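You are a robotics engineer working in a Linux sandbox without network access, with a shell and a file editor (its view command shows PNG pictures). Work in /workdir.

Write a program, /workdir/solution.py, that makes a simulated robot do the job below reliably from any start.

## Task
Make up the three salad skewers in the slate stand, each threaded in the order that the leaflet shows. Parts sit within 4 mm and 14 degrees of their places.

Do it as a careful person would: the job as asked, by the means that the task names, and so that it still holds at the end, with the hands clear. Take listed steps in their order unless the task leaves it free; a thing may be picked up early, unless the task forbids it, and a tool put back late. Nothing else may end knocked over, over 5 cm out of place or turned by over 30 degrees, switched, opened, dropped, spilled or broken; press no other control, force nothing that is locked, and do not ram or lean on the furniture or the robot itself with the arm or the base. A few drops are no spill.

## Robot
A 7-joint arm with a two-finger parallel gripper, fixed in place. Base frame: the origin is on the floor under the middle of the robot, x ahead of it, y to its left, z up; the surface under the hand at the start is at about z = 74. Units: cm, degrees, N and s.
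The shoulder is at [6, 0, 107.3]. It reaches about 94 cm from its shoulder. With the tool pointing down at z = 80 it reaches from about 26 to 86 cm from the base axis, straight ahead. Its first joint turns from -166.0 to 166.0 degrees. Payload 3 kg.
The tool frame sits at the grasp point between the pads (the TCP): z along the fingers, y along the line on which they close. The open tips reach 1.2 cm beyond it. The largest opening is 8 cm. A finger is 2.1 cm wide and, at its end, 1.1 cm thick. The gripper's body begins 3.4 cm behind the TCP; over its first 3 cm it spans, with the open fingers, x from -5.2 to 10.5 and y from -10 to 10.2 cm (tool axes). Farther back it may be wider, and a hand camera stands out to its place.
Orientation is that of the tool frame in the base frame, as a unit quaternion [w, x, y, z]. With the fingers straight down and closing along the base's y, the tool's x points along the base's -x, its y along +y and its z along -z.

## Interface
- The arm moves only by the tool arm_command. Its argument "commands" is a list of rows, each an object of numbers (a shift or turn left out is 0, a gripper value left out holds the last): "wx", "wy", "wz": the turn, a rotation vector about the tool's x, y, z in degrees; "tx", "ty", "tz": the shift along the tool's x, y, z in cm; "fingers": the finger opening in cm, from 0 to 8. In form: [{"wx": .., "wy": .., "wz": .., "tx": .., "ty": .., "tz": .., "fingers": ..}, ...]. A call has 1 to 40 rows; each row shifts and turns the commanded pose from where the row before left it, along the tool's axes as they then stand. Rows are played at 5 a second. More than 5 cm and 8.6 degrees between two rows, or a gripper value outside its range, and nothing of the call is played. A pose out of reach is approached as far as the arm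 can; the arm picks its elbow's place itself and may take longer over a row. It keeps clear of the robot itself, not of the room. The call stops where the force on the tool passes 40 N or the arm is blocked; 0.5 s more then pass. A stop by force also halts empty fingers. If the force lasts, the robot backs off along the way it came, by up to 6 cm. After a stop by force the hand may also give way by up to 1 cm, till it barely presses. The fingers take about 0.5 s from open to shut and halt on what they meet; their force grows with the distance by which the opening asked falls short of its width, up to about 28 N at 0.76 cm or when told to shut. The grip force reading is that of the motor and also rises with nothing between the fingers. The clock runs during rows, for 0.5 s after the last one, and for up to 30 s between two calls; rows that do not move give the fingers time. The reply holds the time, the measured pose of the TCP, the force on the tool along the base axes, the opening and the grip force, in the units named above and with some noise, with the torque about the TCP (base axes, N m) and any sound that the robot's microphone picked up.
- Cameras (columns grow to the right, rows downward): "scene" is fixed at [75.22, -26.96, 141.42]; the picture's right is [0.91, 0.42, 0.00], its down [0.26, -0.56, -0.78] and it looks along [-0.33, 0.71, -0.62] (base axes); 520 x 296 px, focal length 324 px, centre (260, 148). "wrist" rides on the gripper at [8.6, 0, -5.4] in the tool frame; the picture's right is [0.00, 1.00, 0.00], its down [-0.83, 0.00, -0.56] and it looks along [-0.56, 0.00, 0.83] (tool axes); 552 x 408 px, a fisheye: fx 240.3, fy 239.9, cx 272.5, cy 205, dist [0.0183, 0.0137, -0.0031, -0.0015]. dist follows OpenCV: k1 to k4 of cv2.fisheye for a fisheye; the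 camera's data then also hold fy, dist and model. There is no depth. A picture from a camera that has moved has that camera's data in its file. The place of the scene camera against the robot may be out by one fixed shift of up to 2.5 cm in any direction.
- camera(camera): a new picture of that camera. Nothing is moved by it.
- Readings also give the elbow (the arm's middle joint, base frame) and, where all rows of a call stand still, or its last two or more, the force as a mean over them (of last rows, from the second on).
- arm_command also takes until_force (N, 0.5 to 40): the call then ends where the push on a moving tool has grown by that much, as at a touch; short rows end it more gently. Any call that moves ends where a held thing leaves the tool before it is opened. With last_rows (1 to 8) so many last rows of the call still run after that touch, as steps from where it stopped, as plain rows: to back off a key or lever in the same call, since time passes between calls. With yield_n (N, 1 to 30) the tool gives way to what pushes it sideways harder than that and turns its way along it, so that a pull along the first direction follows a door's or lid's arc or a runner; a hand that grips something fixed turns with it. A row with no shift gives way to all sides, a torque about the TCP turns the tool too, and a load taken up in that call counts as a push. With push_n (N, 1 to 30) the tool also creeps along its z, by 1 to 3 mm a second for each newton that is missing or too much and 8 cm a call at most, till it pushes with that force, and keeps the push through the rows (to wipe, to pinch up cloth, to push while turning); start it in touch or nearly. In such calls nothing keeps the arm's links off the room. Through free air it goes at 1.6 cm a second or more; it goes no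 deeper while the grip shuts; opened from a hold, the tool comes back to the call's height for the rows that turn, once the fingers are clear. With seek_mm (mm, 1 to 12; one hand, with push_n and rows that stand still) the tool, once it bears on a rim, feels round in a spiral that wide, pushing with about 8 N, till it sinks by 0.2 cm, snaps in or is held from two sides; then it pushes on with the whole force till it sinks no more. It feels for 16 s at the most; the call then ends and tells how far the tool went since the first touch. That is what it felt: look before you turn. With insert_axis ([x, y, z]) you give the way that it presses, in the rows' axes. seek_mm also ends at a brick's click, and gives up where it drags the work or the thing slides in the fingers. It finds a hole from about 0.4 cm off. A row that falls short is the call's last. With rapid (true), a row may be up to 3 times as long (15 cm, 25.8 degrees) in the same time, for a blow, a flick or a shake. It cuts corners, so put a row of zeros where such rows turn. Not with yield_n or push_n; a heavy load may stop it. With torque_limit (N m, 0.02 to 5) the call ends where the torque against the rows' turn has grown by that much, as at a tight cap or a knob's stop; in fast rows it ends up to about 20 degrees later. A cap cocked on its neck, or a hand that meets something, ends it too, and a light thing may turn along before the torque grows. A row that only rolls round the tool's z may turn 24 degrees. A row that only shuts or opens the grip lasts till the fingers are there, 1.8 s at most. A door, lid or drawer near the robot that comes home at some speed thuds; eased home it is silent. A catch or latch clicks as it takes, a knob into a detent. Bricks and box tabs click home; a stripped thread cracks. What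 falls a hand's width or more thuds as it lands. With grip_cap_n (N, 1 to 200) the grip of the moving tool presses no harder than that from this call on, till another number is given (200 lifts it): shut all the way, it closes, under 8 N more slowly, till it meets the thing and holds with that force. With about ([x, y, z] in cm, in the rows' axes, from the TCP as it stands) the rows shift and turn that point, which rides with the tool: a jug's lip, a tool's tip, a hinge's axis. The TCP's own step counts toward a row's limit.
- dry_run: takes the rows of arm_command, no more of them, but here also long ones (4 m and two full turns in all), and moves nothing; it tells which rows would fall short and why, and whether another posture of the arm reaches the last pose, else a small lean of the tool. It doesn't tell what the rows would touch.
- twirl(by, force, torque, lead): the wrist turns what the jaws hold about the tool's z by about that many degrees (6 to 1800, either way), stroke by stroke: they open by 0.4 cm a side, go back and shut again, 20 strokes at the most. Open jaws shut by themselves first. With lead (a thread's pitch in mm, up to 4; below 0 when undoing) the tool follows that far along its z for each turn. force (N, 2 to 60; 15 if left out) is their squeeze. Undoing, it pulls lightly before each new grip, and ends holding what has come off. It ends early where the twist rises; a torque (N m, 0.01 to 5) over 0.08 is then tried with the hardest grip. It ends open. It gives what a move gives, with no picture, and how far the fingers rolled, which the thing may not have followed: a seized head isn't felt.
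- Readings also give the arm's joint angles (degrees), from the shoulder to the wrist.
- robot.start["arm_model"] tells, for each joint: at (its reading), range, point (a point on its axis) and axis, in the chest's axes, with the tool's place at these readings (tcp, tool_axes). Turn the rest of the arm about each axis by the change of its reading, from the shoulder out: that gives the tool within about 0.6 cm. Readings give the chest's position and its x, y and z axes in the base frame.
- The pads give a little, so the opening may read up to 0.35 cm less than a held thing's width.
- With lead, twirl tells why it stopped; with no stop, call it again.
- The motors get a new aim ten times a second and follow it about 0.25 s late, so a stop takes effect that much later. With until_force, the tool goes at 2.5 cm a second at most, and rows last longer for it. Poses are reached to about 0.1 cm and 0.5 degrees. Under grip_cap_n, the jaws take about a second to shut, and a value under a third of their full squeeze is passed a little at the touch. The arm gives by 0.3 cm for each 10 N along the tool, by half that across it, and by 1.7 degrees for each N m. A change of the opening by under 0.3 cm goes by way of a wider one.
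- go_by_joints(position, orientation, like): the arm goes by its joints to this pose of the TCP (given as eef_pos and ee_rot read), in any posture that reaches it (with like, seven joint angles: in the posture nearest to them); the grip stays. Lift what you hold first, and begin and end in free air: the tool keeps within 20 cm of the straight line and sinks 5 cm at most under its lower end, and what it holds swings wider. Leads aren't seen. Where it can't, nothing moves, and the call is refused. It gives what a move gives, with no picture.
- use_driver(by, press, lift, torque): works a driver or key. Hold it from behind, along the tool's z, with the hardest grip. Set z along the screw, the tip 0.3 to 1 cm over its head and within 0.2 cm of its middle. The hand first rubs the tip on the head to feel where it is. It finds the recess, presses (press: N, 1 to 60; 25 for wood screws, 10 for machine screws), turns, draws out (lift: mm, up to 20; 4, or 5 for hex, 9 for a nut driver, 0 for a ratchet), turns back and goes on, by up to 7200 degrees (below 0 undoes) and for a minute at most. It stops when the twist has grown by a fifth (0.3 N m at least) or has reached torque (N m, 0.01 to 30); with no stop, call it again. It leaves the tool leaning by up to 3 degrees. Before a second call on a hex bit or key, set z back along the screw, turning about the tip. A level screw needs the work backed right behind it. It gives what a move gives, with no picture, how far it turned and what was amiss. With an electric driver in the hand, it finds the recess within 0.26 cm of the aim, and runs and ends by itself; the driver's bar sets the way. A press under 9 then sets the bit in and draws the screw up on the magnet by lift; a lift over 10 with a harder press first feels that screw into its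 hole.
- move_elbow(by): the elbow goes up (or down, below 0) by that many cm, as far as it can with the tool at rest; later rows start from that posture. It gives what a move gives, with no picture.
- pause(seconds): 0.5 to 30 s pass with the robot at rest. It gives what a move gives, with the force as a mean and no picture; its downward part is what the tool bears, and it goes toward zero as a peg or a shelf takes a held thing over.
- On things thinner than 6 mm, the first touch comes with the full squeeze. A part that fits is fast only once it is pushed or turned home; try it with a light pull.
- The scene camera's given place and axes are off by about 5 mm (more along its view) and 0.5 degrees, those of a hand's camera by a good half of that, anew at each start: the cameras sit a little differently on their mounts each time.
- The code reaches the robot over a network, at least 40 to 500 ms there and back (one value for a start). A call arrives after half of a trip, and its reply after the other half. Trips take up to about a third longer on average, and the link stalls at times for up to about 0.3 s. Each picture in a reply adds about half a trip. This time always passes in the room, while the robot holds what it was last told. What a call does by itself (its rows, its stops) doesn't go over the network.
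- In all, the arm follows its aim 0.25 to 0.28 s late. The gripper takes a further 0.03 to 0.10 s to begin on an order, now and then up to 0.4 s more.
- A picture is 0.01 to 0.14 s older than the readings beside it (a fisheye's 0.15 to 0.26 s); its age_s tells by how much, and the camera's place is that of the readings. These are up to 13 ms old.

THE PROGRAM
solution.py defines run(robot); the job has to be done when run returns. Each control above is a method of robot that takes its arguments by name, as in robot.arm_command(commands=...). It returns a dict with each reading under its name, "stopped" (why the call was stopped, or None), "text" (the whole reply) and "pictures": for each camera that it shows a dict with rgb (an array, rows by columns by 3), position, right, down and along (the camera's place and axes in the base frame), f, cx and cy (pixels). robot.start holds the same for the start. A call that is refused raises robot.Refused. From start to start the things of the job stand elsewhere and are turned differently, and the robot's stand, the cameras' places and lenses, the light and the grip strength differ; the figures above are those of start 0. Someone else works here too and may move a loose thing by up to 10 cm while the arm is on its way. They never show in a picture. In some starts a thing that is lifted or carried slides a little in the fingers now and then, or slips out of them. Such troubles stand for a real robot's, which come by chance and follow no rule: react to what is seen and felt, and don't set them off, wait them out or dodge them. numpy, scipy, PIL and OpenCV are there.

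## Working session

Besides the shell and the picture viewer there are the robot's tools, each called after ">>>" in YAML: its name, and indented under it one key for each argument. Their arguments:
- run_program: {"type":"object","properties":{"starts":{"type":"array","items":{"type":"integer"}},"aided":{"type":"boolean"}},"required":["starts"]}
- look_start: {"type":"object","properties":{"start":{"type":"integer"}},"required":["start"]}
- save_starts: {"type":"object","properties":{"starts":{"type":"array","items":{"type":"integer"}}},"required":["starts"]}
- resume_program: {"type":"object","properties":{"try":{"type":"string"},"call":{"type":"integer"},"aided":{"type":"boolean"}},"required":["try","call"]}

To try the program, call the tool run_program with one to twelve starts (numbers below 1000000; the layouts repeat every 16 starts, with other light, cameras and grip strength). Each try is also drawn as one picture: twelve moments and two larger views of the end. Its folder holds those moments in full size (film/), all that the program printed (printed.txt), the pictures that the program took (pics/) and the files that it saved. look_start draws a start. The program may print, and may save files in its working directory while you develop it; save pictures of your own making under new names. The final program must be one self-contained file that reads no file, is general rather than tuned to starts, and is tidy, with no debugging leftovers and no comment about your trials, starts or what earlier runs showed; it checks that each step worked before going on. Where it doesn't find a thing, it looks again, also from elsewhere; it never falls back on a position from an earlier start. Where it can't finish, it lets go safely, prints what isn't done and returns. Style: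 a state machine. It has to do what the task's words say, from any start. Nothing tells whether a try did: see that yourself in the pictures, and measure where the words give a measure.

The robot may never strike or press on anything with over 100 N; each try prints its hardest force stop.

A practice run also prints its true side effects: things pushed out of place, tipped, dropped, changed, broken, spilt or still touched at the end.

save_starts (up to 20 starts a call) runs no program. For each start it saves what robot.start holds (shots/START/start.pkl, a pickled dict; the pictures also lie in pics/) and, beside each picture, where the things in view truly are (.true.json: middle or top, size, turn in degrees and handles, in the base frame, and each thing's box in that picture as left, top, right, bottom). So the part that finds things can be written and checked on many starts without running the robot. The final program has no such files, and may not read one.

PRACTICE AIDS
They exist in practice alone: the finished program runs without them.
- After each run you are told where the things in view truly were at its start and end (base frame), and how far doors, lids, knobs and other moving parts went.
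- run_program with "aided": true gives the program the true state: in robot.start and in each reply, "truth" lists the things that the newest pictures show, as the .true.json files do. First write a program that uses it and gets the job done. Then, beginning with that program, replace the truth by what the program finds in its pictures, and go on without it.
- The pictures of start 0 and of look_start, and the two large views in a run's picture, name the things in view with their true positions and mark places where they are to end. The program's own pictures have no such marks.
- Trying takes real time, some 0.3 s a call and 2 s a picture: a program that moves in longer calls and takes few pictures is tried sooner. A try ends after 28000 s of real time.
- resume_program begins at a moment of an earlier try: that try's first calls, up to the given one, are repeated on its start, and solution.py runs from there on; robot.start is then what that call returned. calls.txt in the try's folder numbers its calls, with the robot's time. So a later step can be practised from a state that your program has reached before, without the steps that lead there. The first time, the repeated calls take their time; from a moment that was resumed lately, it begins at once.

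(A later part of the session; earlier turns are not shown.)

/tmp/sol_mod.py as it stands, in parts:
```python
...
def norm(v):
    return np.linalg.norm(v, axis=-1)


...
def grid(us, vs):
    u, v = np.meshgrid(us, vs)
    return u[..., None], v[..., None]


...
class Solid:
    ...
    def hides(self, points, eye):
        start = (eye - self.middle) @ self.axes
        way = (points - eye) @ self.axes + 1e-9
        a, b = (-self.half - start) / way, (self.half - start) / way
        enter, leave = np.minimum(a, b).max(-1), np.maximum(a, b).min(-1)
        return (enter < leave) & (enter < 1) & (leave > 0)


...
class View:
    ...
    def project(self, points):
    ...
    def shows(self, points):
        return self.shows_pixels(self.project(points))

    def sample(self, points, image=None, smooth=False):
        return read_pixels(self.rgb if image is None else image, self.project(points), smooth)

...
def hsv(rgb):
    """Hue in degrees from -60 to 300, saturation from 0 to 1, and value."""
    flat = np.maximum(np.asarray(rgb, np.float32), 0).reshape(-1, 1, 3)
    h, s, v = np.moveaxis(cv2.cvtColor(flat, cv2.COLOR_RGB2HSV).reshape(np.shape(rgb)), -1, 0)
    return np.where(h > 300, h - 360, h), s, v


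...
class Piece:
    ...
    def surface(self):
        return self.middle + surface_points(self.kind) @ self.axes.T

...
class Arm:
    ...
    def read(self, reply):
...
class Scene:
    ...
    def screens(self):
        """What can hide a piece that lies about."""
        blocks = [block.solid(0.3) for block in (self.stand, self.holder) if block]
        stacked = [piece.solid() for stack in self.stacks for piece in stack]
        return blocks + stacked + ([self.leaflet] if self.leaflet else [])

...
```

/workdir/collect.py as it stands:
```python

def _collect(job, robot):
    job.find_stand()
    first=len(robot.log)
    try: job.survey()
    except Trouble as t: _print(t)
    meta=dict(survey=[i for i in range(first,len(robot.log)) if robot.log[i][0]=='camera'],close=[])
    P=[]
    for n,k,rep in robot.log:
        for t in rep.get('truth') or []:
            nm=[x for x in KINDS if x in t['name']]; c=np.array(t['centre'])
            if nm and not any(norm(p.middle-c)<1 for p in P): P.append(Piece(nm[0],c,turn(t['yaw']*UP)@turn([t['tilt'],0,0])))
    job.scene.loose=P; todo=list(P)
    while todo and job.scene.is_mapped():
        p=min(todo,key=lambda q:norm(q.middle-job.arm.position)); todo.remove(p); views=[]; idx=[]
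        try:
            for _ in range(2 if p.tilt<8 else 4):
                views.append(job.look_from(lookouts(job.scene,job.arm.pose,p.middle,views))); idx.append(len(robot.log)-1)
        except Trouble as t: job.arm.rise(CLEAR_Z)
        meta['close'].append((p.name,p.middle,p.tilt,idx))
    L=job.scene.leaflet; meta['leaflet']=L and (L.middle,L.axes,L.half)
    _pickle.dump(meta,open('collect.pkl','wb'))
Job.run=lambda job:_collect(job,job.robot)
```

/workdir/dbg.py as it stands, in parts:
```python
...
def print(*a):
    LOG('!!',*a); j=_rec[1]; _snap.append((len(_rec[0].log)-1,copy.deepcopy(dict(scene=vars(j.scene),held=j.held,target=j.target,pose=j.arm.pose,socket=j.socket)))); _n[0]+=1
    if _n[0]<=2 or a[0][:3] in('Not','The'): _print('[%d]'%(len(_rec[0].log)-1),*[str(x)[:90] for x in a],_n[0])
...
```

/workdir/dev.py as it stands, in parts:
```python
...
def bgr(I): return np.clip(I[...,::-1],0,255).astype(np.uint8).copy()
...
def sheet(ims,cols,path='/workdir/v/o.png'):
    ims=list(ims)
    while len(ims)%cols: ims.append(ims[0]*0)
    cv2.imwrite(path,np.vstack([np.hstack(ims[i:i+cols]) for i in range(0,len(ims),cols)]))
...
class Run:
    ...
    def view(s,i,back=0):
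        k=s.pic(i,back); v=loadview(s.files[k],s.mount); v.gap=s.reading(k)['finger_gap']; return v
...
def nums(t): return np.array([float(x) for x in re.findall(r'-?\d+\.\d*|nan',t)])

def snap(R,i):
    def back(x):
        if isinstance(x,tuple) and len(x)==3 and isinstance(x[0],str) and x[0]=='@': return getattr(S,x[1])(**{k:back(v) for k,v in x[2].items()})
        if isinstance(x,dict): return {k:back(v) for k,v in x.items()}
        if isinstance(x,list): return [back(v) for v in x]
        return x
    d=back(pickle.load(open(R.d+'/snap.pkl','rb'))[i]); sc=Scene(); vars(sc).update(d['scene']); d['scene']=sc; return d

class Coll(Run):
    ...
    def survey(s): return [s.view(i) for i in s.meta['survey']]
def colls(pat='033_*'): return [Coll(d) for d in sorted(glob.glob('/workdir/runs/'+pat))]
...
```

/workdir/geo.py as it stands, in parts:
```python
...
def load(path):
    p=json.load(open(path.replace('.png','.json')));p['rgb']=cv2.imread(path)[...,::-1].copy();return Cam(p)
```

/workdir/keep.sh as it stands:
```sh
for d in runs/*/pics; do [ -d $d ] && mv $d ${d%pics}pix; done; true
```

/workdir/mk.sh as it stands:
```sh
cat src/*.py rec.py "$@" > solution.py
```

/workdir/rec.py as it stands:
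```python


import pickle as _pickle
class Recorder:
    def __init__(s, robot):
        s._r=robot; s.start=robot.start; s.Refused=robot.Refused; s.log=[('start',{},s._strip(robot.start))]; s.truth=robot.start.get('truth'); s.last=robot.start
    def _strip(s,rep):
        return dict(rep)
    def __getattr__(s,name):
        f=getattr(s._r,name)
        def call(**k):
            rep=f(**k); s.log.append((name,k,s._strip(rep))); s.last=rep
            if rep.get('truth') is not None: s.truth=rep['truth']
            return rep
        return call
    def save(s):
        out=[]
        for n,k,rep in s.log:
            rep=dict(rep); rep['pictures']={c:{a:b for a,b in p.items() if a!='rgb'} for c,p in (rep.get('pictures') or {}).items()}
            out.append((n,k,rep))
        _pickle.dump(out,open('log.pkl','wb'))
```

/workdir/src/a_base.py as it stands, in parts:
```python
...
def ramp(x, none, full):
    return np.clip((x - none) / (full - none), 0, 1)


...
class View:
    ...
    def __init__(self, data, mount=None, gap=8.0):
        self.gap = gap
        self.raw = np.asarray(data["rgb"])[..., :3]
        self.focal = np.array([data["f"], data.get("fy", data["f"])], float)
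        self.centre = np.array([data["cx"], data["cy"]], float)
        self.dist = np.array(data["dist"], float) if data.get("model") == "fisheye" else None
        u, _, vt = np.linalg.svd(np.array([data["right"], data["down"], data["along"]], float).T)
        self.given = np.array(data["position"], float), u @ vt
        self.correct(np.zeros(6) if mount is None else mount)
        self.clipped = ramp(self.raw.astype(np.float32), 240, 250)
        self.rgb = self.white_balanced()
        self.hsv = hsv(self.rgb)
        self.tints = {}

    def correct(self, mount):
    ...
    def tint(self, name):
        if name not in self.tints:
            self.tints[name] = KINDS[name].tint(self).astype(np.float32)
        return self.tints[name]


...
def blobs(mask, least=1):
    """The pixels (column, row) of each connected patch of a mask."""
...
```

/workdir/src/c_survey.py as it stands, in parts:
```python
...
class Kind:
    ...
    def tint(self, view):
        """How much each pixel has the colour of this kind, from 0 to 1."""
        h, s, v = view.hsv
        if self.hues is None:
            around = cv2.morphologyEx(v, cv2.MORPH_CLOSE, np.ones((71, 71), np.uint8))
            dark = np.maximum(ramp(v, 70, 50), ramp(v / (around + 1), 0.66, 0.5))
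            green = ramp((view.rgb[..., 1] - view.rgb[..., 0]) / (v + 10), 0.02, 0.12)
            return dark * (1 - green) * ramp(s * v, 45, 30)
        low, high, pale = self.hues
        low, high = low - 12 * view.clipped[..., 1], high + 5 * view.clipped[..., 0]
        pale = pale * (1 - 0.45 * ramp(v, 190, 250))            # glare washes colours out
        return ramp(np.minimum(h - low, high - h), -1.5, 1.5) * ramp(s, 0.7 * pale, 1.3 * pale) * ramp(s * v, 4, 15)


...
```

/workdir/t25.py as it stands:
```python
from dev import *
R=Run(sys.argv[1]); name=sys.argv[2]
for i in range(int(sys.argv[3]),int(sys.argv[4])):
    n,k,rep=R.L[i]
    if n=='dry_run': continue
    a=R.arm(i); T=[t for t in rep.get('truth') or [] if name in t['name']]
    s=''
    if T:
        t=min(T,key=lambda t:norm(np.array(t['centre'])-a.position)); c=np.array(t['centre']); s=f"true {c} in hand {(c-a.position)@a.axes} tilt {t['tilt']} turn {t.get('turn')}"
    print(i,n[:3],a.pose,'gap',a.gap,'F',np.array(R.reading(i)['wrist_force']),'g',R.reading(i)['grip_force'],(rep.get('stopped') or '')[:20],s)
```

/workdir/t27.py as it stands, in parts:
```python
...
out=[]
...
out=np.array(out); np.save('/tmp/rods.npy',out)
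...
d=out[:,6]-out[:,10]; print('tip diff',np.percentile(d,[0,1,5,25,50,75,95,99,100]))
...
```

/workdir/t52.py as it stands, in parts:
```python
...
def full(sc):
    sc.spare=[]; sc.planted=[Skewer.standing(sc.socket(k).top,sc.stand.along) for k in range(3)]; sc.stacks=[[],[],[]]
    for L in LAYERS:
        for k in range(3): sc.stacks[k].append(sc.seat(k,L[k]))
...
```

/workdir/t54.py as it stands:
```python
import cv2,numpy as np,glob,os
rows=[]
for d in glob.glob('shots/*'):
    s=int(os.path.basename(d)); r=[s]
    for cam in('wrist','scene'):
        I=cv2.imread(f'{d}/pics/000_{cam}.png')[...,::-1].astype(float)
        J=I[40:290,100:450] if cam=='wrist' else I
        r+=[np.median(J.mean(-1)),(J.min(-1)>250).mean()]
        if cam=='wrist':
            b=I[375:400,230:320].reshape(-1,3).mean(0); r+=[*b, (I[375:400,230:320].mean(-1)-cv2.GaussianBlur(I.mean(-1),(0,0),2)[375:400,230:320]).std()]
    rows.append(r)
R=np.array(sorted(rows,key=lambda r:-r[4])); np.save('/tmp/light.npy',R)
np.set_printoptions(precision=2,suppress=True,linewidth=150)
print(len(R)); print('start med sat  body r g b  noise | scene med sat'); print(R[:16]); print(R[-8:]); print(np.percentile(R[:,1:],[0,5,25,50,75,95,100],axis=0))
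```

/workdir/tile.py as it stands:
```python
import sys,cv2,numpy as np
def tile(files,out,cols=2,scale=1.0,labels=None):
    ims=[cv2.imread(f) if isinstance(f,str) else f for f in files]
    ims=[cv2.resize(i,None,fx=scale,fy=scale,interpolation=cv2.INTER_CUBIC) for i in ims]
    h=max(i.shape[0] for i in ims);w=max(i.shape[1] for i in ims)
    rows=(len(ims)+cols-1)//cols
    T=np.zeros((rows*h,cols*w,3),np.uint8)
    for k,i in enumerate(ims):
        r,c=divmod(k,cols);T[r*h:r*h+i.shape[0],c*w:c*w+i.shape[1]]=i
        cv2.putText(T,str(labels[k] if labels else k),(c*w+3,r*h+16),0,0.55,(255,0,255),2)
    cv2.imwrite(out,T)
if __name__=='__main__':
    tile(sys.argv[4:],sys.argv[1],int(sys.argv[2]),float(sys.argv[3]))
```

```bash
cd /workdir && python t54.py >/dev/null; python - <<'E'
import numpy as np, cv2, glob
from tile import tile
R=np.load('/tmp/light.npy')
S=[int(r[0]) for r in R if r[0]%16==5]
print([(int(r[0]),int(r[4])) for r in R if r[0]%16==5])
for k in range(16): print(k,[int(r[4]) for r in R if r[0]%16==k][:12])
tile([f'shots/{s}/pics/000_wrist.png' for s in S[:20]],'v/o.png',5,0.45,S[:20])
E
```

```text
[(101, 253), (405, 222), (229, 157), (1909, 152), (5, 143), (1701, 136), (1861, 135), (1845, 135), (1669, 132), (1733, 131), (261, 130), (1717, 129), (213, 129), (1637, 127), (1893, 125), (1765, 124), (1829, 123), (421, 120), (1621, 118), (1781, 116), (1685, 115), (1653, 115), (1605, 112), (1749, 111), (117, 110), (245, 109), (1813, 109), (1797, 108), (1877, 107), (277, 105), (309, 104), (293, 97)]
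0 [164, 143, 142, 136, 120, 114, 114, 113, 105, 102]
1 [169, 153, 149, 146, 136, 125, 120, 118, 110, 91]
2 [174, 149, 144, 132, 131, 130, 125, 113, 110, 103]
3 [142, 137, 131, 129, 128, 126, 124, 123, 122, 120, 113, 106]
4 [163, 136, 136, 133, 133, 125, 124, 118, 116, 114, 101, 100]
5 [253, 222, 157, 152, 143, 136, 135, 135, 132, 131, 130, 129]
6 [157, 151, 147, 143, 133, 132, 122, 121, 119, 115, 104]
7 [167, 149, 136, 133, 130, 128, 123, 115, 112, 106, 97]
8 [153, 144, 131, 122, 116, 116, 115, 114, 107, 100, 97]
9 [157, 135, 134, 133, 130, 121, 119, 113, 105, 101, 98, 94]
10 [144, 144, 128, 124, 121, 120, 118, 115, 115, 108, 101]
11 [149, 136, 132, 128, 127, 125, 125, 120, 120, 116, 108, 106]
12 [159, 154, 152, 138, 133, 123, 121, 117, 114, 114, 102, 101]
13 [161, 132, 127, 125, 115, 114, 105, 104, 102, 101, 100]
14 [149, 143, 141, 123, 123, 120, 117, 113, 113, 105, 96]
15 [144, 129, 127, 124, 123, 120, 116, 116, 102, 101, 96]
```

View /workdir/v/o.png

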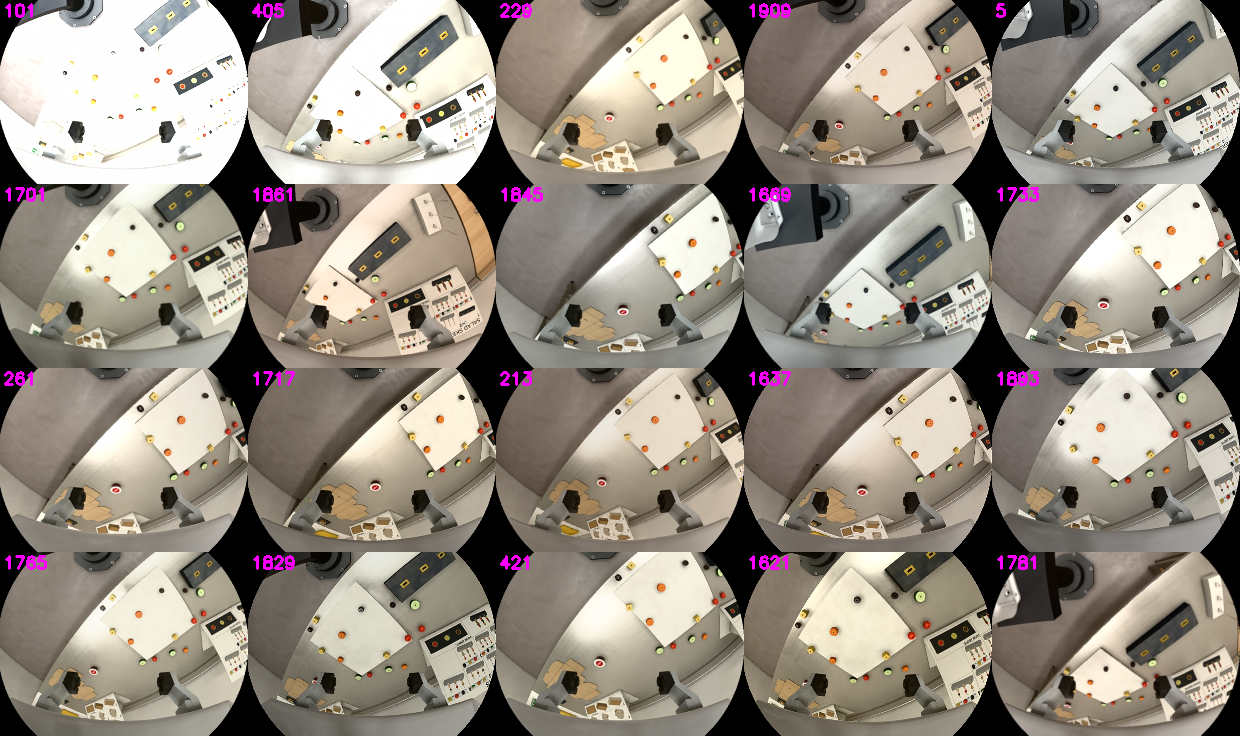

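```bash
cd /workdir && python t25.py 035_start409 cheese 690 720 | cut -c1-150;  python t25.py 035_start409 cheese 762 776 | cut -c1-150; python - <<'E'
import pickle
L=pickle.load(open('runs/035_start409/log.pkl','rb'))
for i in (694,695,718,719): print(L[i][2]['text'][-420:].replace('\n',' | '), len(L[i][1]['commands']))
E
sh mk.sh dbg.py collect.py
```

```text
690 mov [ 78.91  32.01  81.74 -45.17  19.99] gap 7.98 F [-0.3  0.7  0. ] g 0.0  
692 arm [80.88 30.36 79.55 21.49  9.99] gap 3.16 F [-0.5 -1.  -0.1] g 0.0  
693 cam [80.88 30.36 79.55 21.49  9.99] gap 3.16 F [-0.5 -1.  -0.1] g 0.0  
694 arm [80.8  30.32 76.55 21.64 10.02] gap 3.16 F [-0.8  0.2  0.9] g 0.0 stopped in row 10: t 
695 arm [80.79 30.34 76.55 21.64 10.02] gap 3.16 F [-0.7  0.6  1.2] g 0.0 stopped in row 2: th 
696 arm [80.81 30.35 76.56 21.63 10.13] gap 3.16 F [ 0.1 -0.3  0.7] g 0.1  
697 arm [81.14 30.28 94.1  21.64 10.02] gap 3.16 F [-0.2 -0.6 -0.9] g 0.0  
699 arm [ 77.13  29.78  80.58 120.03   4.99] gap 7.97 F [-1.  -0.1 -0.3] g 0.1  
700 cam [ 77.13  29.78  80.58 120.03   4.99] gap 7.97 F [-1.  -0.1 -0.3] g 0.1  
702 arm [ 79.31  30.18  81.77 179.88  -9.87] gap 7.97 F [ 0.4 -0.4 -0.2] g 0.1  
703 cam [ 79.31  30.18  81.77 179.88  -9.87] gap 7.97 F [ 0.4 -0.4 -0.2] g 0.1  
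705 arm [78.65 29.85 81.53 15.28 20.1 ] gap 7.97 F [0.5 0.  0.4] g 0.2  
706 cam [78.65 29.85 81.53 15.28 20.1 ] gap 7.97 F [0.5 0.  0.4] g 0.2  
708 arm [ 79.12  31.76  81.75 -45.01  19.83] gap 7.97 F [ 1.4 -1.   0.2] g 0.1  
709 cam [ 79.12  31.76  81.75 -45.01  19.83] gap 7.97 F [ 1.4 -1.   0.2] g 0.1  
710 mov [ 79.14  31.75  81.69 -45.28  19.87] gap 7.97 F [-0.1 -0.2 -0.8] g 0.1  
712 arm [80.73 30.23 79.7  22.18 14.83] gap 3.48 F [ 0.3  0.  -0.3] g 0.1  
713 cam [80.73 30.23 79.7  22.18 14.83] gap 3.48 F [ 0.3  0.  -0.3] g 0.1  
714 arm [80.97 30.32 79.76 22.18 14.94] gap 3.17 F [ 0.5  0.7 -1.1] g 0.1  
715 arm [80.91 30.46 79.62 22.18 14.94] gap 3.17 F [ 0.6 -0.5  0.3] g 0.1  
716 arm [80.79 30.21 79.78 22.18 14.94] gap 3.17 F [-0.1 -0.1 -0.3] g 0.0  
717 arm [80.87 30.34 79.66 22.18 14.94] gap 3.17 F [-0.2 -0.4 -0.7] g 0.1  
718 arm [80.91 30.42 76.61 22.18 14.94] gap 3.17 F [ 0.4 -1.1  1.2] g 0.0 stopped in row 11: t 
719 arm [80.86 30.35 76.6  22.2  14.85] gap 3.17 F [1.2 1.1 0.3] g 0.0 stopped in row 2: th 
762 mov [ 78.85  32.1   81.72 -45.03  20.12] gap 8.01 F [-0.3  0.5  0.3] g 0.1  
764 arm [80.87 30.27 79.46 21.77 10.06] gap 3.56 F [ 0.3  0.  -1. ] g 0.1  
765 cam [80.87 30.27 79.46 21.77 10.06] gap 3.56 F [ 0.3  0.  -1. ] g 0.1  
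766 arm [80.63 30.23 79.46 21.77  9.95] gap 2.61 F [-0.1  0.1  0.3] g 0.1  
767 arm [80.86 30.25 79.49 21.77  9.95] gap 2.61 F [-0.4  0.8  0.3] g 0.1  
768 arm [80.67 30.33 79.49 21.77  9.95] gap 2.61 F [ 1.5 -0.4  0.5] g 0.1  
769 arm [80.65 30.21 79.48 21.77  9.95] gap 2.61 F [-0.4 -0.5 -0.4] g 0.0  
770 arm [80.75 30.17 79.49 21.77  9.95] gap 2.61 F [-0.4 -1.2  0.5] g 0.1  
771 arm [80.62 30.08 75.61 21.77  9.95] gap 2.61 F [-0.2  0.8  0.2] g 0.0  
772 arm [80.62 30.1  75.6  21.77  9.95] gap 1.94 F [0.1 0.4 1.8] g 8.1  
773 arm [80.77 30.06 78.59 21.77  9.95] gap 1.94 F [-1.2  0.7 -0.1] g 8.3  
775 arm [58.16 22.62 79.85 29.77 10.07] gap 1.94 F [ 0.5 -1.1 -0.7] g 8.8  
.16 | grip_force: 0.0 | joint angles: [20.2, 68.9, 3.3, 56.7, -4.4, 44.5, 2.3] | elbow: [36.34, 11.51, 111.04] | joints allow a turn about the tool's z of: [130.0, -220.0] | chest position: [-0.0, -0.0, 107.3] | chest axes: [[1.0, 0.0, 0.0001], [0.0, 1.0, 0.0], [-0.0001, 0.0, 1.0]] | stopped in row 10: the force on the tool changed by as much as was asked; the commanded pose now lies on the row's line, as far along as the tool got 11
r_gap: 3.16 | grip_force: 0.0 | joint angles: [20.2, 68.8, 3.2, 56.8, -4.4, 44.5, 2.3] | elbow: [36.34, 11.51, 111.04] | joints allow a turn about the tool's z of: [130.0, -220.0] | chest position: [0.01, -0.0, 107.3] | chest axes: [[1.0, 0.0, 0.0], [0.0, 1.0, 0.0], [0.0, 0.0, 1.0]] | stopped in row 2: the force on the tool changed by as much as was asked; the commanded pose now lies on the row's line, as far along as the tool got 3
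_gap: 3.17 | grip_force: 0.0 | joint angles: [17.9, 66.3, 6.2, 63.6, -9.0, 35.5, 4.1] | elbow: [36.52, 10.68, 112.78] | joints allow a turn about the tool's z of: [130.0, -230.0] | chest position: [0.01, -0.0, 107.3] | chest axes: [[1.0, 0.0, 0.0], [0.0, 1.0, 0.0], [0.0, 0.0, 1.0]] | stopped in row 11: the force on the tool changed by as much as was asked; the commanded pose now lies on the row's line, as far along as the tool got 11
r_gap: 3.17 | grip_force: 0.0 | joint angles: [17.9, 66.2, 6.2, 63.9, -9.0, 35.4, 4.1] | elbow: [36.66, 10.68, 112.86] | joints allow a turn about the tool's z of: [130.0, -230.0] | chest position: [0.01, -0.0, 107.3] | chest axes: [[1.0, 0.0, 0.0], [0.0, 1.0, 0.0], [0.0, 0.0, 1.0]] | stopped in row 2: the force on the tool changed by as much as was asked; the commanded pose now lies on the row's line, as far along as the tool got 3
```

>>> run_program:
  starts: [405]
  aided: true

```text
start 405: the program ran to its end; ended at 166 s after 136 calls; force stops 0; side effects: none; picture: runs/038_start405/film.png
truly, at the start (base frame, cm): steel skewer middle [1.5, 71.5, 82.5], turned 31.0 degrees; steel skewer middle [5.3, 73.8, 82.5], turned 31.0 degrees; steel skewer middle [9.2, 76.0, 82.5], turned 31.0 degrees; cucumber chunk middle [70.6, 34.5, 74.7], turned 124.0 degrees; cheese cube middle [52.2, 20.2, 76.2], turned 103.0 degrees; cherry tomato middle [68.1, 40.4, 75.1], turned -107.0 degrees; carrot chunk middle [57.3, 27.7, 75.8], turned -88.0 degrees; black olive middle [35.5, 37.9, 76.2], turned -29.0 degrees; carrot chunk middle [45.1, 30.3, 75.8], turned 141.0 degrees; cherry tomato middle [46.1, 54.9, 76.3], turned 13.0 degrees; cucumber chunk middle [64.6, 49.5, 74.7], turned 40.0 degrees; black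 olive middle [42.8, 16.8, 74.9], turned 132.0 degrees; cheese cube middle [39.0, 20.6, 75.0], turned 53.0 degrees; cheese cube middle [54.4, 47.3, 76.2], turned -129.0 degrees; black olive middle [34.2, 48.1, 75.0], turned 179.0 degrees; carrot chunk middle [63.1, 57.0, 74.6], turned 165.0 degrees
truly, at the end (base frame, cm): cucumber chunk middle [70.6, 34.5, 74.7], turned 124.0 degrees; cheese cube middle [52.2, 20.2, 76.2], turned 103.0 degrees; cherry tomato middle [68.1, 40.4, 75.1], turned -107.0 degrees; carrot chunk middle [57.3, 27.7, 75.8], turned -88.0 degrees; black olive middle [35.5, 37.9, 76.2], turned -29.0 degrees; carrot chunk middle [45.1, 30.3, 75.8], turned 141.0 degrees; cherry tomato middle [46.1, 54.9, 76.3], turned 13.0 degrees; cucumber chunk middle [64.6, 49.5, 74.7], turned 40.0 degrees; black olive middle [42.8, 16.8, 74.9], turned 132.0 degrees; cheese cube middle [39.0, 20.6, 75.0], turned 53.0 degrees; cheese cube middle [54.4, 47.3, 76.2], turned -129.0 degrees; black olive middle [34.2, 48.1, 75.0], turned 179.0 degrees; carrot chunk middle [63.1, 57.0, 74.6], turned 165.0 degrees; white garnish board middle [47.7, 36.4, 74.6], turned -45.0 degrees
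```

```bash
cd /workdir && sh keep.sh; python - <<'E'
from dev import *
R=Run('035_start409'); d=snap(R,695); print(d['scene'].board, R.board, R.stand)
# board estimates against the stand in all recent runs
for dd in sorted(glob.glob('runs/03[45]_*')):
    R=Run(dd); b=R.board; s=R.stand
    print(dd[5:], np.array([(b.top-s.top)@s.along,(b.top-s.top)@s.across]), round(b.yaw-s.yaw,1), b.top[:2], round(b.yaw,1))
E
python t57.py sc '038_*'
python - <<'E'
from dev import *
C=Coll('runs/038_start405'); ims=[]
for name,c,tilt,idx in C.meta['close']:
    for i in idx[:2]:
        w=C.view(i); u,v=w.project(c).astype(int); I=np.pad(w.raw,((60,60),(60,60),(0,0)))[v+15:v+105,u+15:u+105]
        ims.append(cv2.resize(bgr(I),(150,150),interpolation=cv2.INTER_CUBIC))
sheet(ims,8)
E
```

```text
Block(top=array([58.42, 33.2 , 75.2 ]), yaw=np.float64(-44.631208910525345), size=(29.7, 29.7, 1.2)) Block(top=array([58.42, 33.2 , 75.2 ]), yaw=np.float64(-45.213189800390815), size=(29.7, 29.7, 1.2)) Block(top=array([31.9 , 53.1 , 77.39]), yaw=np.float64(-44.631208910525345), size=(24.8, 7.8, 3.2))
034_start100 [32.92  4.55] 0.0 [40.65 36.4 ] -45.0
034_start104 [32.06  4.79] 1.2 [54.2  30.16] -43.8
034_start111 [32.76  4.55] 0.3 [40.36 29.47] -44.9
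034_start114 [32.92  4.55] -0.3 [51.21 32.87] -45.6
034_start115 [32.68  4.63] 0.0 [50.99 40.28] -45.1
034_start225 [32.84  4.63] 0.6 [47.6  43.51] -44.5
034_start235 [33.08  4.55] 0.0 [58.43 39.88] -44.9
034_start239 [32.84  4.63] 0.0 [40.68 29.5 ] -45.1
034_start270 [32.89  4.56] 0.0 [59.64  2.09] -89.9
034_start273 [33.    4.63] 0.0 [47.73 43.48] -45.1
034_start294 [31.74  3.84] 0.3 [39.43 36.86] -44.7
034_start316 [32.85  4.47] -0.3 [54.88 29.74] -44.8
035_start235 [32.92  4.55] 0.0 [58.29 39.97] -44.9
035_start400 [32.84  4.63] -0.3 [58.24 32.96] -45.4
035_start401 [32.92  4.55] 0.3 [47.65 43.6 ] -44.7
035_start402 [32.92  4.55] -0.3 [51.37 33.03] -45.2
035_start403 [32.76  4.55] 0.0 [51.18 40.05] -45.0
035_start404 [32.84  4.63] 0.0 [40.63 36.49] -45.1
035_start405 [32.76  4.71] 0.0 [47.69 36.61] -45.0
035_start406 [31.59  3.83] 0.6 [39.11 36.67] -44.8
035_start407 [37.67  3.01] 0.3 [47.81 -2.68] -89.8
035_start408 [32.14  4.71] 1.2 [54.29 30.15] -43.7
035_start409 [32.85  4.47] -0.6 [58.42 33.2 ] -45.2
035_start410 [34.81  3.29] -2.3 [55.23 34.34] -47.4
405 worst doubt 0.26 err 0.30 n=00533 miss [('cucumber', 70.6, 34.5), ('carrot', 57.3, 27.7), ('carrot', 45.1, 30.3), ('cucumber', 64.6, 49.5), ('cheese', 39.0, 20.6), ('carrot', 63.1, 57.0)] other ['che 45,30 0.15', 'che 57,28 0.15', 'che 63,57 0.16']
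405 close n=12 doubt 0.28 maxerr 0.06 0.05 bad [('carrot', [45.1, 30.3], 'unseen', [('cheese', np.float64(0.44))])]
```

View /workdir/v/o.png

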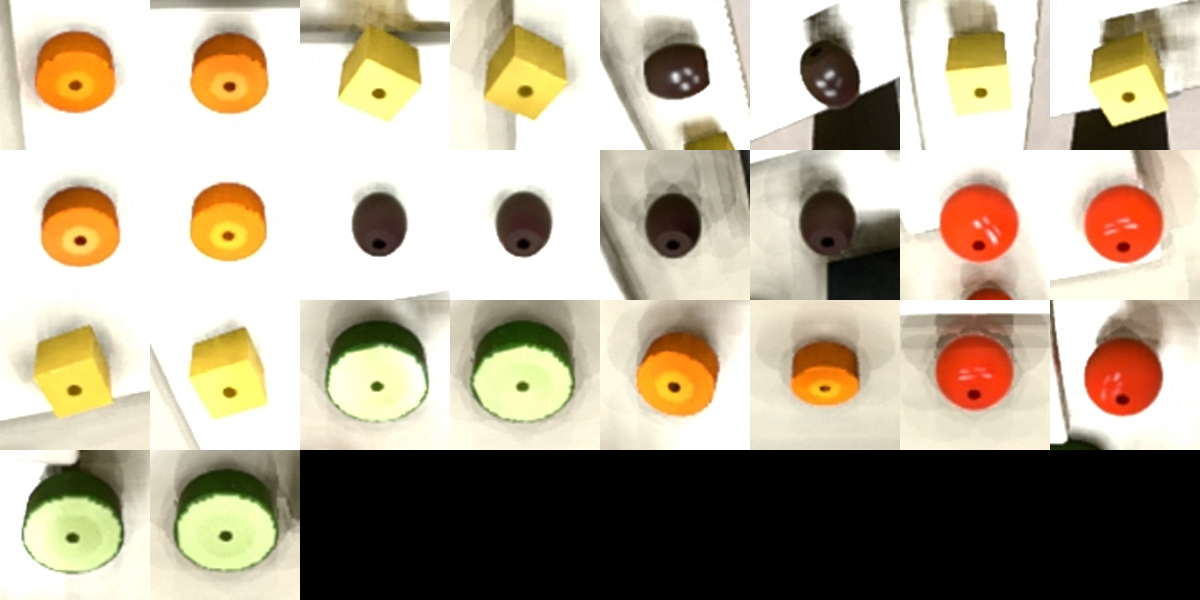

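```bash
cd /workdir && cat > t64.py <<'E'
from dev import *
import matplotlib; matplotlib.use('Agg'); import matplotlib.pyplot as plt
fig,ax=plt.subplots(2,3,figsize=(14,8))
for C in colls('03[38]_*'):
    if C.n==101: continue
    V=C.survey()+[C.view(i) for _,_,_,idx in C.meta['close'] for i in idx[:1]]
    for p in C.P:
        if p.name not in('carrot','cheese','tomato'): continue
        pts=p.middle+0.6*(p.surface()[::3]-p.middle)
        for w in V:
            if not w.shows(p.middle) or norm(p.middle-w.origin)>42 or any(s.hides(p.middle,w.origin) for s in C.scene.screens()): continue
            c=w.sample(pts,w.clipped); rgb=w.sample(pts); h,s,v=hsv(rgb); col=dict(carrot='tab:orange',cheese='tab:blue',tomato='r')[p.name]
            m=(c[:,0]>0.5); r=int(C.n==405)
            ax[r,0].plot(h[m],s[m],'.',color=col,ms=1.5); ax[r,1].plot(h[m],rgb[m,1],'.',color=col,ms=1.5); ax[r,2].plot(h[~m],s[~m],'.',color=col,ms=1.5)
for a in ax.ravel(): a.set_xlim(-5,65); a.grid()
ax[0,0].set_title('R clipped: s over h'); ax[0,1].set_title('R clipped: G over h'); ax[0,2].set_title('not clipped: s over h')
plt.tight_layout(); plt.savefig('v/o.png',dpi=85)
E
python t64.py
```

```text
Traceback (most recent call last):
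  File "/workdir/t64.py", line 2, in <module>
    import matplotlib; matplotlib.use('Agg'); import matplotlib.pyplot as plt
    ^^^^^^^^^^^^^^^^^
ModuleNotFoundError: No module named 'matplotlib'
```

View /workdir/v/o.png

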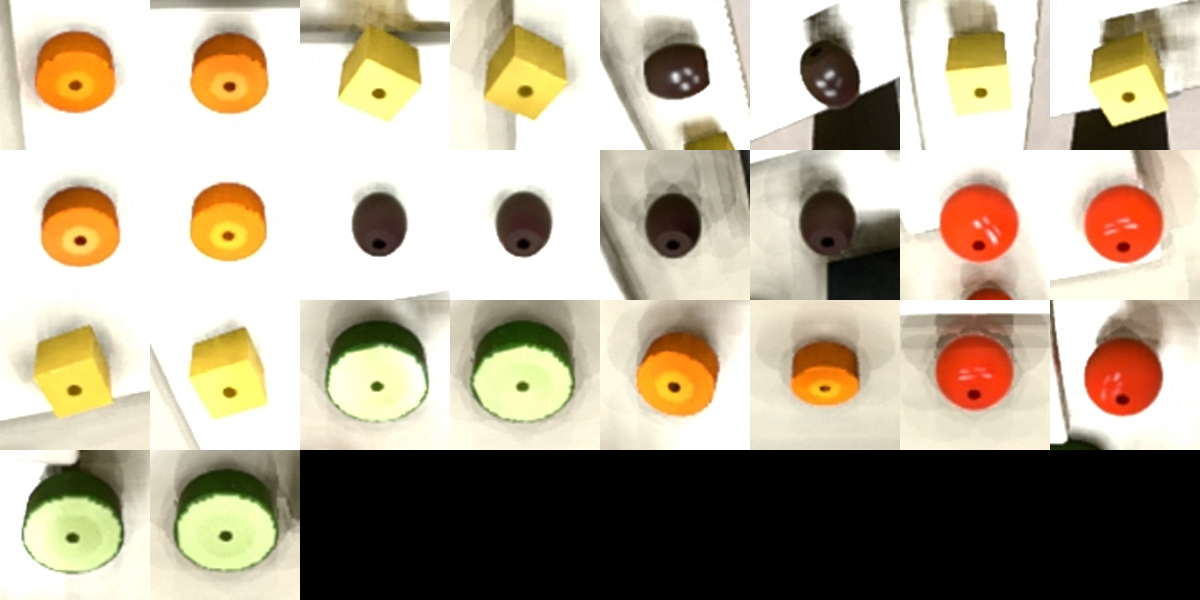

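```bash
cd /workdir && cat > t64.py <<'E'
from dev import *
P=[np.full((330,400,3),255,np.uint8) for _ in range(6)]
for I in P:
    for h in range(0,70,10): cv2.line(I,(int(h*5.5)+30,0),(int(h*5.5)+30,330),(210,210,210)); cv2.putText(I,str(h),(int(h*5.5)+30,325),0,.35,0)
    for y in range(0,11,2): cv2.line(I,(0,310-y*30),(400,310-y*30),(210,210,210)); cv2.putText(I,str(y/10),(0,310-y*30),0,.35,0)
def plot(I,h,y,col):
    for a,b in zip(h,y): cv2.circle(I,(int(a*5.5)+30,int(310-b*300)),1,col,-1)
for C in colls('03[38]_*'):
    if C.n==101: continue
    V=C.survey()+[C.view(i) for _,_,_,idx in C.meta['close'] for i in idx[:1]]
    for p in C.P:
        if p.name not in('carrot','cheese','tomato'): continue
        pts=p.middle+0.6*(p.surface()[::(1 if p.name=='cheese' else 6 if p.name=='carrot' else 30)]-p.middle)
        for w in V:
            if not w.shows(p.middle) or norm(p.middle-w.origin)>42 or any(s.hides(p.middle,w.origin) for s in C.scene.screens()): continue
            c=w.sample(pts,w.clipped); rgb=w.sample(pts); h,s,v=hsv(rgb); col=dict(carrot=(0,140,255),cheese=(255,0,0),tomato=(0,0,160))[p.name]
            m=(c[:,0]>0.5); r=3*int(C.n==405)
            plot(P[r],h[m],s[m],col); plot(P[r+1],h[m],rgb[m,1]/270,col); plot(P[r+2],h[~m],s[~m],col)
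sheet(P,3)
E
python t64.py
```

```text
(no output)
```

View /workdir/v/o.png

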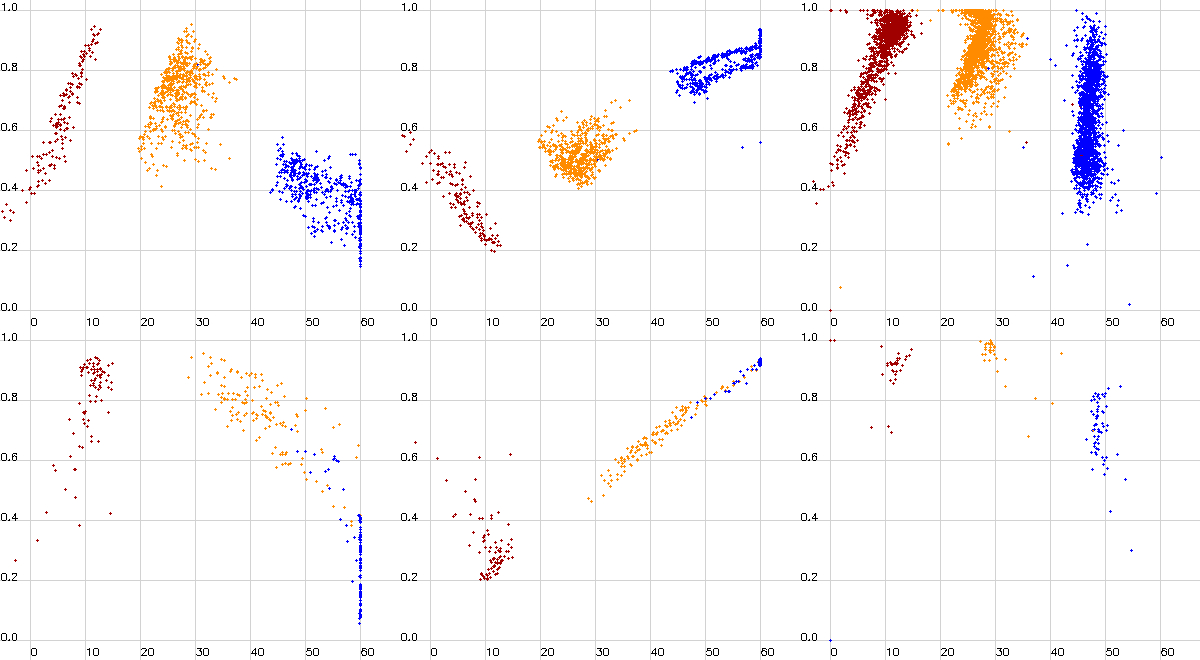

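```bash
cd /workdir && rm -rf src_035 && cp -r src src_035 && python - <<'E'
import re
p='src/a_base.py'; s=open(p).read()
s=s.replace("""        self.hsv = hsv(self.rgb)
        self.tints = {}
""","""        h, s, v = hsv(self.rgb)
        self.hsv = h - self.clipped[..., 0] * ramp(s, 0.55, 0.7) * np.clip(h - 32, 0, 15), s, v     # orange clips to yellow
        self.tints = {}
""")
open(p,'w').write(s)
p='src/c_survey.py'; s=open(p).read()
s=s.replace("""        return ramp(np.minimum(h - low, high - h), -1.5, 1.5) * ramp(s, 0.7 * pale, 1.3 * pale) * ramp(s * v, 4, 15)
""","""        tint = ramp(np.minimum(h - low, high - h), -1.5, 1.5) * ramp(s, 0.7 * pale, 1.3 * pale) * ramp(s * v, 4, 15)
        enclosed = np.zeros(tint.shape, np.uint8)               # an overexposed top has the colour of its rim
        for pixels in blobs(tint > 0.5, 10):
            if np.ptp(pixels, axis=0).max() < 90:
                cv2.fillConvexPoly(enclosed, cv2.convexHull(pixels), 1)
        return np.maximum(tint, enclosed * view.clipped[..., 1])
""")
open(p,'w').write(s)
E
time python t57.py sc '038_*' '033_*'
```

```text
405 worst doubt 0.42 err 0.96 n=21233 miss [('carrot', 45.1, 30.3), ('cheese', 39.0, 20.6)] other []
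405 close n=13 doubt 0.19 maxerr 0.07 0.05 bad []
101 unmapped
104 worst doubt 0.16 err 0.34 n=33333 miss [] other []
104 close n=15 doubt 0.27 maxerr 0.07 0.13 bad []
111 worst doubt 0.26 err 0.69 n=33433 miss [] other ['tom 59,38 0.23', 'che 61,32 0.33']
111 close n=13 doubt 0.20 maxerr 0.12 0.09 bad []
114 worst doubt 0.19 err 0.30 n=33333 miss [] other []
114 close n=13 doubt 0.24 maxerr 0.07 0.15 bad []
225 worst doubt 0.21 err 0.33 n=33333 miss [] other ['cuc 55,31 0.13']
225 close n=13 doubt 0.19 maxerr 0.10 0.12 bad []
235 worst doubt 0.10 err 0.34 n=33333 miss [] other []
235 close n=13 doubt 0.27 maxerr 0.07 0.06 bad [('olive', [75.0, 33.7], 0.0, None)]
239 worst doubt 0.23 err 0.52 n=33334 miss [] other ['tom 59,38 0.22', 'oli 24,18 0.32', 'che 64,32 0.49']
239 close n=13 doubt 0.21 maxerr 0.09 0.10 bad []
270 worst doubt 0.17 err 0.31 n=33333 miss [] other []
270 close n=13 doubt 0.22 maxerr 0.08 0.12 bad []
273 worst doubt 0.19 err 0.54 n=33333 miss [] other ['cuc 55,31 0.13']
273 close n=12 doubt 0.23 maxerr 0.11 0.09 bad [('olive', [41.1, 27.6], 8.537736462515939e-07, None)]
294 worst doubt 0.15 err 0.34 n=33333 miss [] other []
294 close n=14 doubt 0.19 maxerr 0.05 0.08 bad []
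295 worst doubt 0.15 err 0.25 n=33333 miss [] other []
295 close n=13 doubt 0.18 maxerr 0.06 0.08 bad []
316 worst doubt 0.26 err 0.67 n=33333 miss [] other []
316 close n=13 doubt 0.26 maxerr 0.08 0.09 bad []
real	1m32.450s
user	2m37.008s
sys	0m3.481s
```

```bash
cd /workdir && python - <<'E'
from dev import *
for dd in sorted(glob.glob('runs/03[45]_*')+glob.glob('runs/025_*')):
    R=Run(dd); g=[(r['grip_force'],r['finger_gap']) for n,k,r in R.L if k.get('grip_cap_n')==200 and k['commands'][0].get('fingers')==0]
    print(dd[5:],' '.join('%.0f/%.2f'%x for x in g[:4]),end=' | ')
R=Run('034_start316'); i=[c for c,l in R.lines if l.startswith('skewer')][2]; print(); print(i, [l for c,l in R.lines if i<=c<i+30])
E
python t25.py 034_start316 skewer 180 212 | cut -c1-110
```

```text
025_start100 26/0.22 26/0.21 | 025_start101  | 025_start102 37/0.17 37/0.20 37/0.21 | 025_start104 35/0.24 35/0.21 35/0.24 | 025_start105 24/0.21 23/0.22 24/0.23 | 025_start106 30/0.19 29/0.19 30/0.21 | 025_start107 34/0.21 34/0.18 34/0.21 | 025_start108 31/0.20 31/0.23 31/0.22 | 025_start111 30/0.22 30/0.21 30/0.22 | 025_start112 23/0.24 23/0.20 24/0.22 | 025_start113 27/0.20 27/0.23 27/0.20 | 025_start115 29/0.21 29/0.22 29/0.22 | 034_start100 26/0.22 26/0.22 26/0.22 | 034_start104 35/0.22 35/0.22 35/0.18 | 034_start111 29/0.24 30/0.23 30/0.22 | 034_start114 39/0.21 39/0.23 38/0.21 | 034_start115 29/0.22 29/0.23 29/0.22 | 034_start225 31/0.20 31/0.19 31/0.23 | 034_start235 38/0.22 37/0.22 38/0.21 38/0.18 | 034_start239 40/0.22 40/0.24 40/0.21 | 034_start270 44/0.20 44/0.23 44/0.23 | 034_start273 30/0.26 30/0.21 30/0.23 | 034_start294 39/0.23 39/0.21 39/0.21 | 034_start316 38/0.20 38/0.20 38/0.20 | 035_start235 38/0.22 38/0.20 38/0.21 | 035_start400 43/0.21 43/0.21 42/0.19 | 035_start401 28/0.21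 28/0.23 28/0.25 | 035_start402 33/0.22 32/0.20 33/0.21 | 035_start403 24/0.28 23/0.22 23/0.22 | 035_start404 42/0.22 42/0.21 42/0.18 | 035_start405 38/0.19 38/0.21 38/0.22 | 035_start406 23/0.23 24/0.25 23/0.25 | 035_start407 26/0.23 26/0.21 26/0.20 | 035_start408 41/0.20 41/0.19 41/0.23 | 035_start409 29/0.23 29/0.24 29/0.22 | 035_start410 27/0.24 26/0.22 27/0.26 | 
155 ['skewer [ 1.03 -0.02 12.38] [-0.   -0.13 -0.  ] [-0.   -0.13 -0.  ]', 'feel 0.00 0.00 0.00 -0.66 2.36', 'feel 0.15 0.00 0.00 1.74 2.36', 'piece cucumber [50.25 44.2  75.9 ] 0.00 2 2.00']
180 cam [50.92 45.3  81.65 44.85  4.7 ] gap 8.0 F [-0.4 -0.5 -0.4] g 0.1  
182 arm [ 50.79  43.71  81.55 -44.85   4.75] gap 8.0 F [-0.2  0.3  0.2] g 0.0  
183 cam [ 50.79  43.71  81.55 -44.85   4.75] gap 8.0 F [-0.2  0.3  0.2] g 0.0  
185 arm [ 50.39  43.97  80.75 -45.07  -4.94] gap 5.58 F [ 0.5  0.4 -0.1] g 0.0  
186 cam [ 50.39  43.97  80.75 -45.07  -4.94] gap 5.58 F [ 0.5  0.4 -0.1] g 0.0  
187 arm [ 50.31  44.2   80.75 -45.07  -4.79] gap 4.7 F [-0.6  0.   1.2] g 0.2  
188 arm [ 50.29  44.24  76.71 -45.07  -4.94] gap 4.56 F [0.2 0.2 0.4] g 0.1  
189 arm [ 50.27  44.23  76.72 -45.07  -4.79] gap 3.23 F [0.1 0.1 0.3] g 7.3  
190 arm [ 50.2   44.19  79.7  -45.07  -4.79] gap 3.23 F [-0.9 -0.2  0.3] g 7.9  
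192 arm [24.62 54.93 94.24 -9.65 -4.95] gap 3.23 F [-0.3 -0.2  0.2] g 7.5  
193 cam [24.62 54.93 94.24 -9.65 -4.95] gap 3.23 F [-0.3 -0.2  0.2] g 7.5  
195 arm [23.94 56.53 94.41 45.84 -4.88] gap 3.23 F [ 0.2 -0.9 -0.1] g 7.9  
196 cam [23.94 56.53 94.41 45.84 -4.88] gap 3.23 F [ 0.2 -0.9 -0.1] g 7.9  
197 arm [22.59 55.07 92.89 45.69 -4.87] gap 3.23 F [-0.7  0.4  0.1] g 7.4  
198 arm [22.71 55.08 92.76 45.69 -4.87] gap 3.23 F [-0.5 -0.3  0.2] g 7.6  
199 arm [22.71 55.2  92.75 45.69 -4.87] gap 3.23 F [ 0.  -0.6  0.3] g 7.6  
200 arm [22.72 55.2  92.76 45.69 -4.87] gap 3.23 F [-0.1 -0.5 -0.6] g 7.1  
201 arm [22.7  55.09 92.86 45.69 -4.87] gap 3.23 F [-0.2 -0.8  1.2] g 7.5  
202 arm [22.58 55.09 92.74 45.69 -4.87] gap 3.23 F [-0.7 -0.4 -0.4] g 7.3  
203 arm [22.72 55.23 92.76 45.69 -4.87] gap 3.23 F [ 0.  -0.7 -0.4] g 7.7  
204 arm [22.71 55.13 92.76 45.69 -4.87] gap 3.23 F [ 0.2 -0.4  0.2] g 7.5  
205 arm [22.62 55.07 87.6  45.69 -4.87] gap 3.23 F [-0.2  0.9 -0.7] g 7.3  
206 arm [22.62 55.08 87.61 45.69 -4.87] gap 5.24 F [ 0.4 -0.4  0.4] g 0.1  
207 arm [22.44 55.13 94.19 45.69 -4.87] gap 5.24 F [ 0.3  0.2 -0.5] g 0.0  
208 cam [22.44 55.13 94.19 45.69 -4.87] gap 5.24 F [ 0.3  0.2 -0.5] g 0.0  
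210 arm [64.75 19.91 81.03 44.98  5.07] gap 8.03 F [-0.1  0.   0.2] g 0.0  
211 cam [64.75 19.91 81.03 44.98  5.07] gap 8.03 F [-0.1  0.   0.2] g 0.0  
```

```bash
cd /workdir
python - <<'E'
from dev import *
for dd in sorted(glob.glob('runs/024_*')):
    R=Run(dd); s=R.stand; out=[]
    for c,l in R.lines:
        if l.startswith('INJECT'):
            name=l.split()[1]; p=nums(l)
            before=[np.array(t['centre']) for j in range(c) for t in R.L[j][2].get('truth') or [] if name in t['name']]
            after=[(np.array(t['centre']),t['tilt']) for j in range(c+1,min(c+60,len(R.L))) for t in R.L[j][2].get('truth') or [] if name in t['name']]
            new=[(a,t) for a,t in after if min(norm(a-b) for b in before)>1.0]
            f=lambda q:np.array([(q-s.top)@s.along,(q-s.top)@s.across,q[2]]).round(1).tolist()
            out.append('%s from %s to %s'%(name,f(p),new and (f(new[0][0]),new[0][1])))
    print(dd[5:],out,'OK' if 'made up' in R.lines[-1][1] else [l[:60] for c,l in R.lines if l.startswith('!!')][-6:-4])
E
```

```text
024_start48 ['carrot from [30.7, -7.9, 79.8] to ([29.1, -8.8, 79.4], 90)', 'olive from [20.9, 4.1, 79.6] to ([20.9, 4.0, 79.3], 0)'] OK
024_start49 ['cheese from [-8.1, 1.0, 93.6] to ([38.9, 21.8, 78.1], 0)', 'tomato from [37.2, 3.8, 85.1] to ([18.3, 8.2, 79.3], 1)'] OK
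024_start50 ['cheese from [15.4, 10.2, 77.7] to ([15.8, 10.4, 78.0], 0)', 'cheese from [15.4, 10.2, 94.6] to ([-0.6, 0.6, 94.2], 0)'] OK
024_start53 ['carrot from [14.5, 16.5, 94.2] to ([45.9, 5.2, 78.9], 0)', 'carrot from [-1.0, 1.4, 94.4] to ([35.6, -1.6, 78.9], 1)'] ['!! choose: no carrot is in sight', '!! choose: no carrot is in sight']
024_start54 ['carrot from [35.2, -1.8, 94.4] to ([-9.2, 1.1, 94.1], 0)', 'olive from [-0.1, 0.2, 92.9] to ([5.8, 21.8, 77.9], 75)'] OK
024_start56 ['carrot from [7.9, 0.3, 93.0] to ([41.0, -0.4, 78.8], 0)', 'carrot from [7.8, -0.2, 92.8] to ([10.9, 16.7, 78.3], 90)'] ['!! choose: no carrot is in sight', '!! choose: no carrot is in sight']
024_start57 ['carrot from [8.0, 0.1, 92.7] to ([3.7, 11.2, 77.7], 1)', 'cucumber from [6.6, 1.4, 94.4] to []'] ['!! choose: no cucumber is in sight', '!! choose: no cucumber is in sight']
024_start60 ['carrot from [3.4, 18.5, 78.1] to ([3.3, 18.5, 77.6], 0)', 'tomato from [40.9, -1.0, 79.0] to []'] ['!! take_piece: no free way for the arm', '!! take_piece: no free way for the arm']
024_start61 ['cheese from [-8.0, 1.9, 94.3] to []', 'cucumber from [27.8, 4.7, 78.9] to ([1.7, 1.0, 93.8], 0)'] ['!! take_piece: no free way for the arm', '!! take_piece: no free way for the arm']
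024_start62 ['cucumber from [-0.5, 1.6, 94.4] to ([-11.6, 21.9, 77.7], 0)', 'cucumber from [32.7, 7.0, 79.7] to []'] ['!! choose: no cucumber is in sight', '!! choose: no cucumber is in sight']
```

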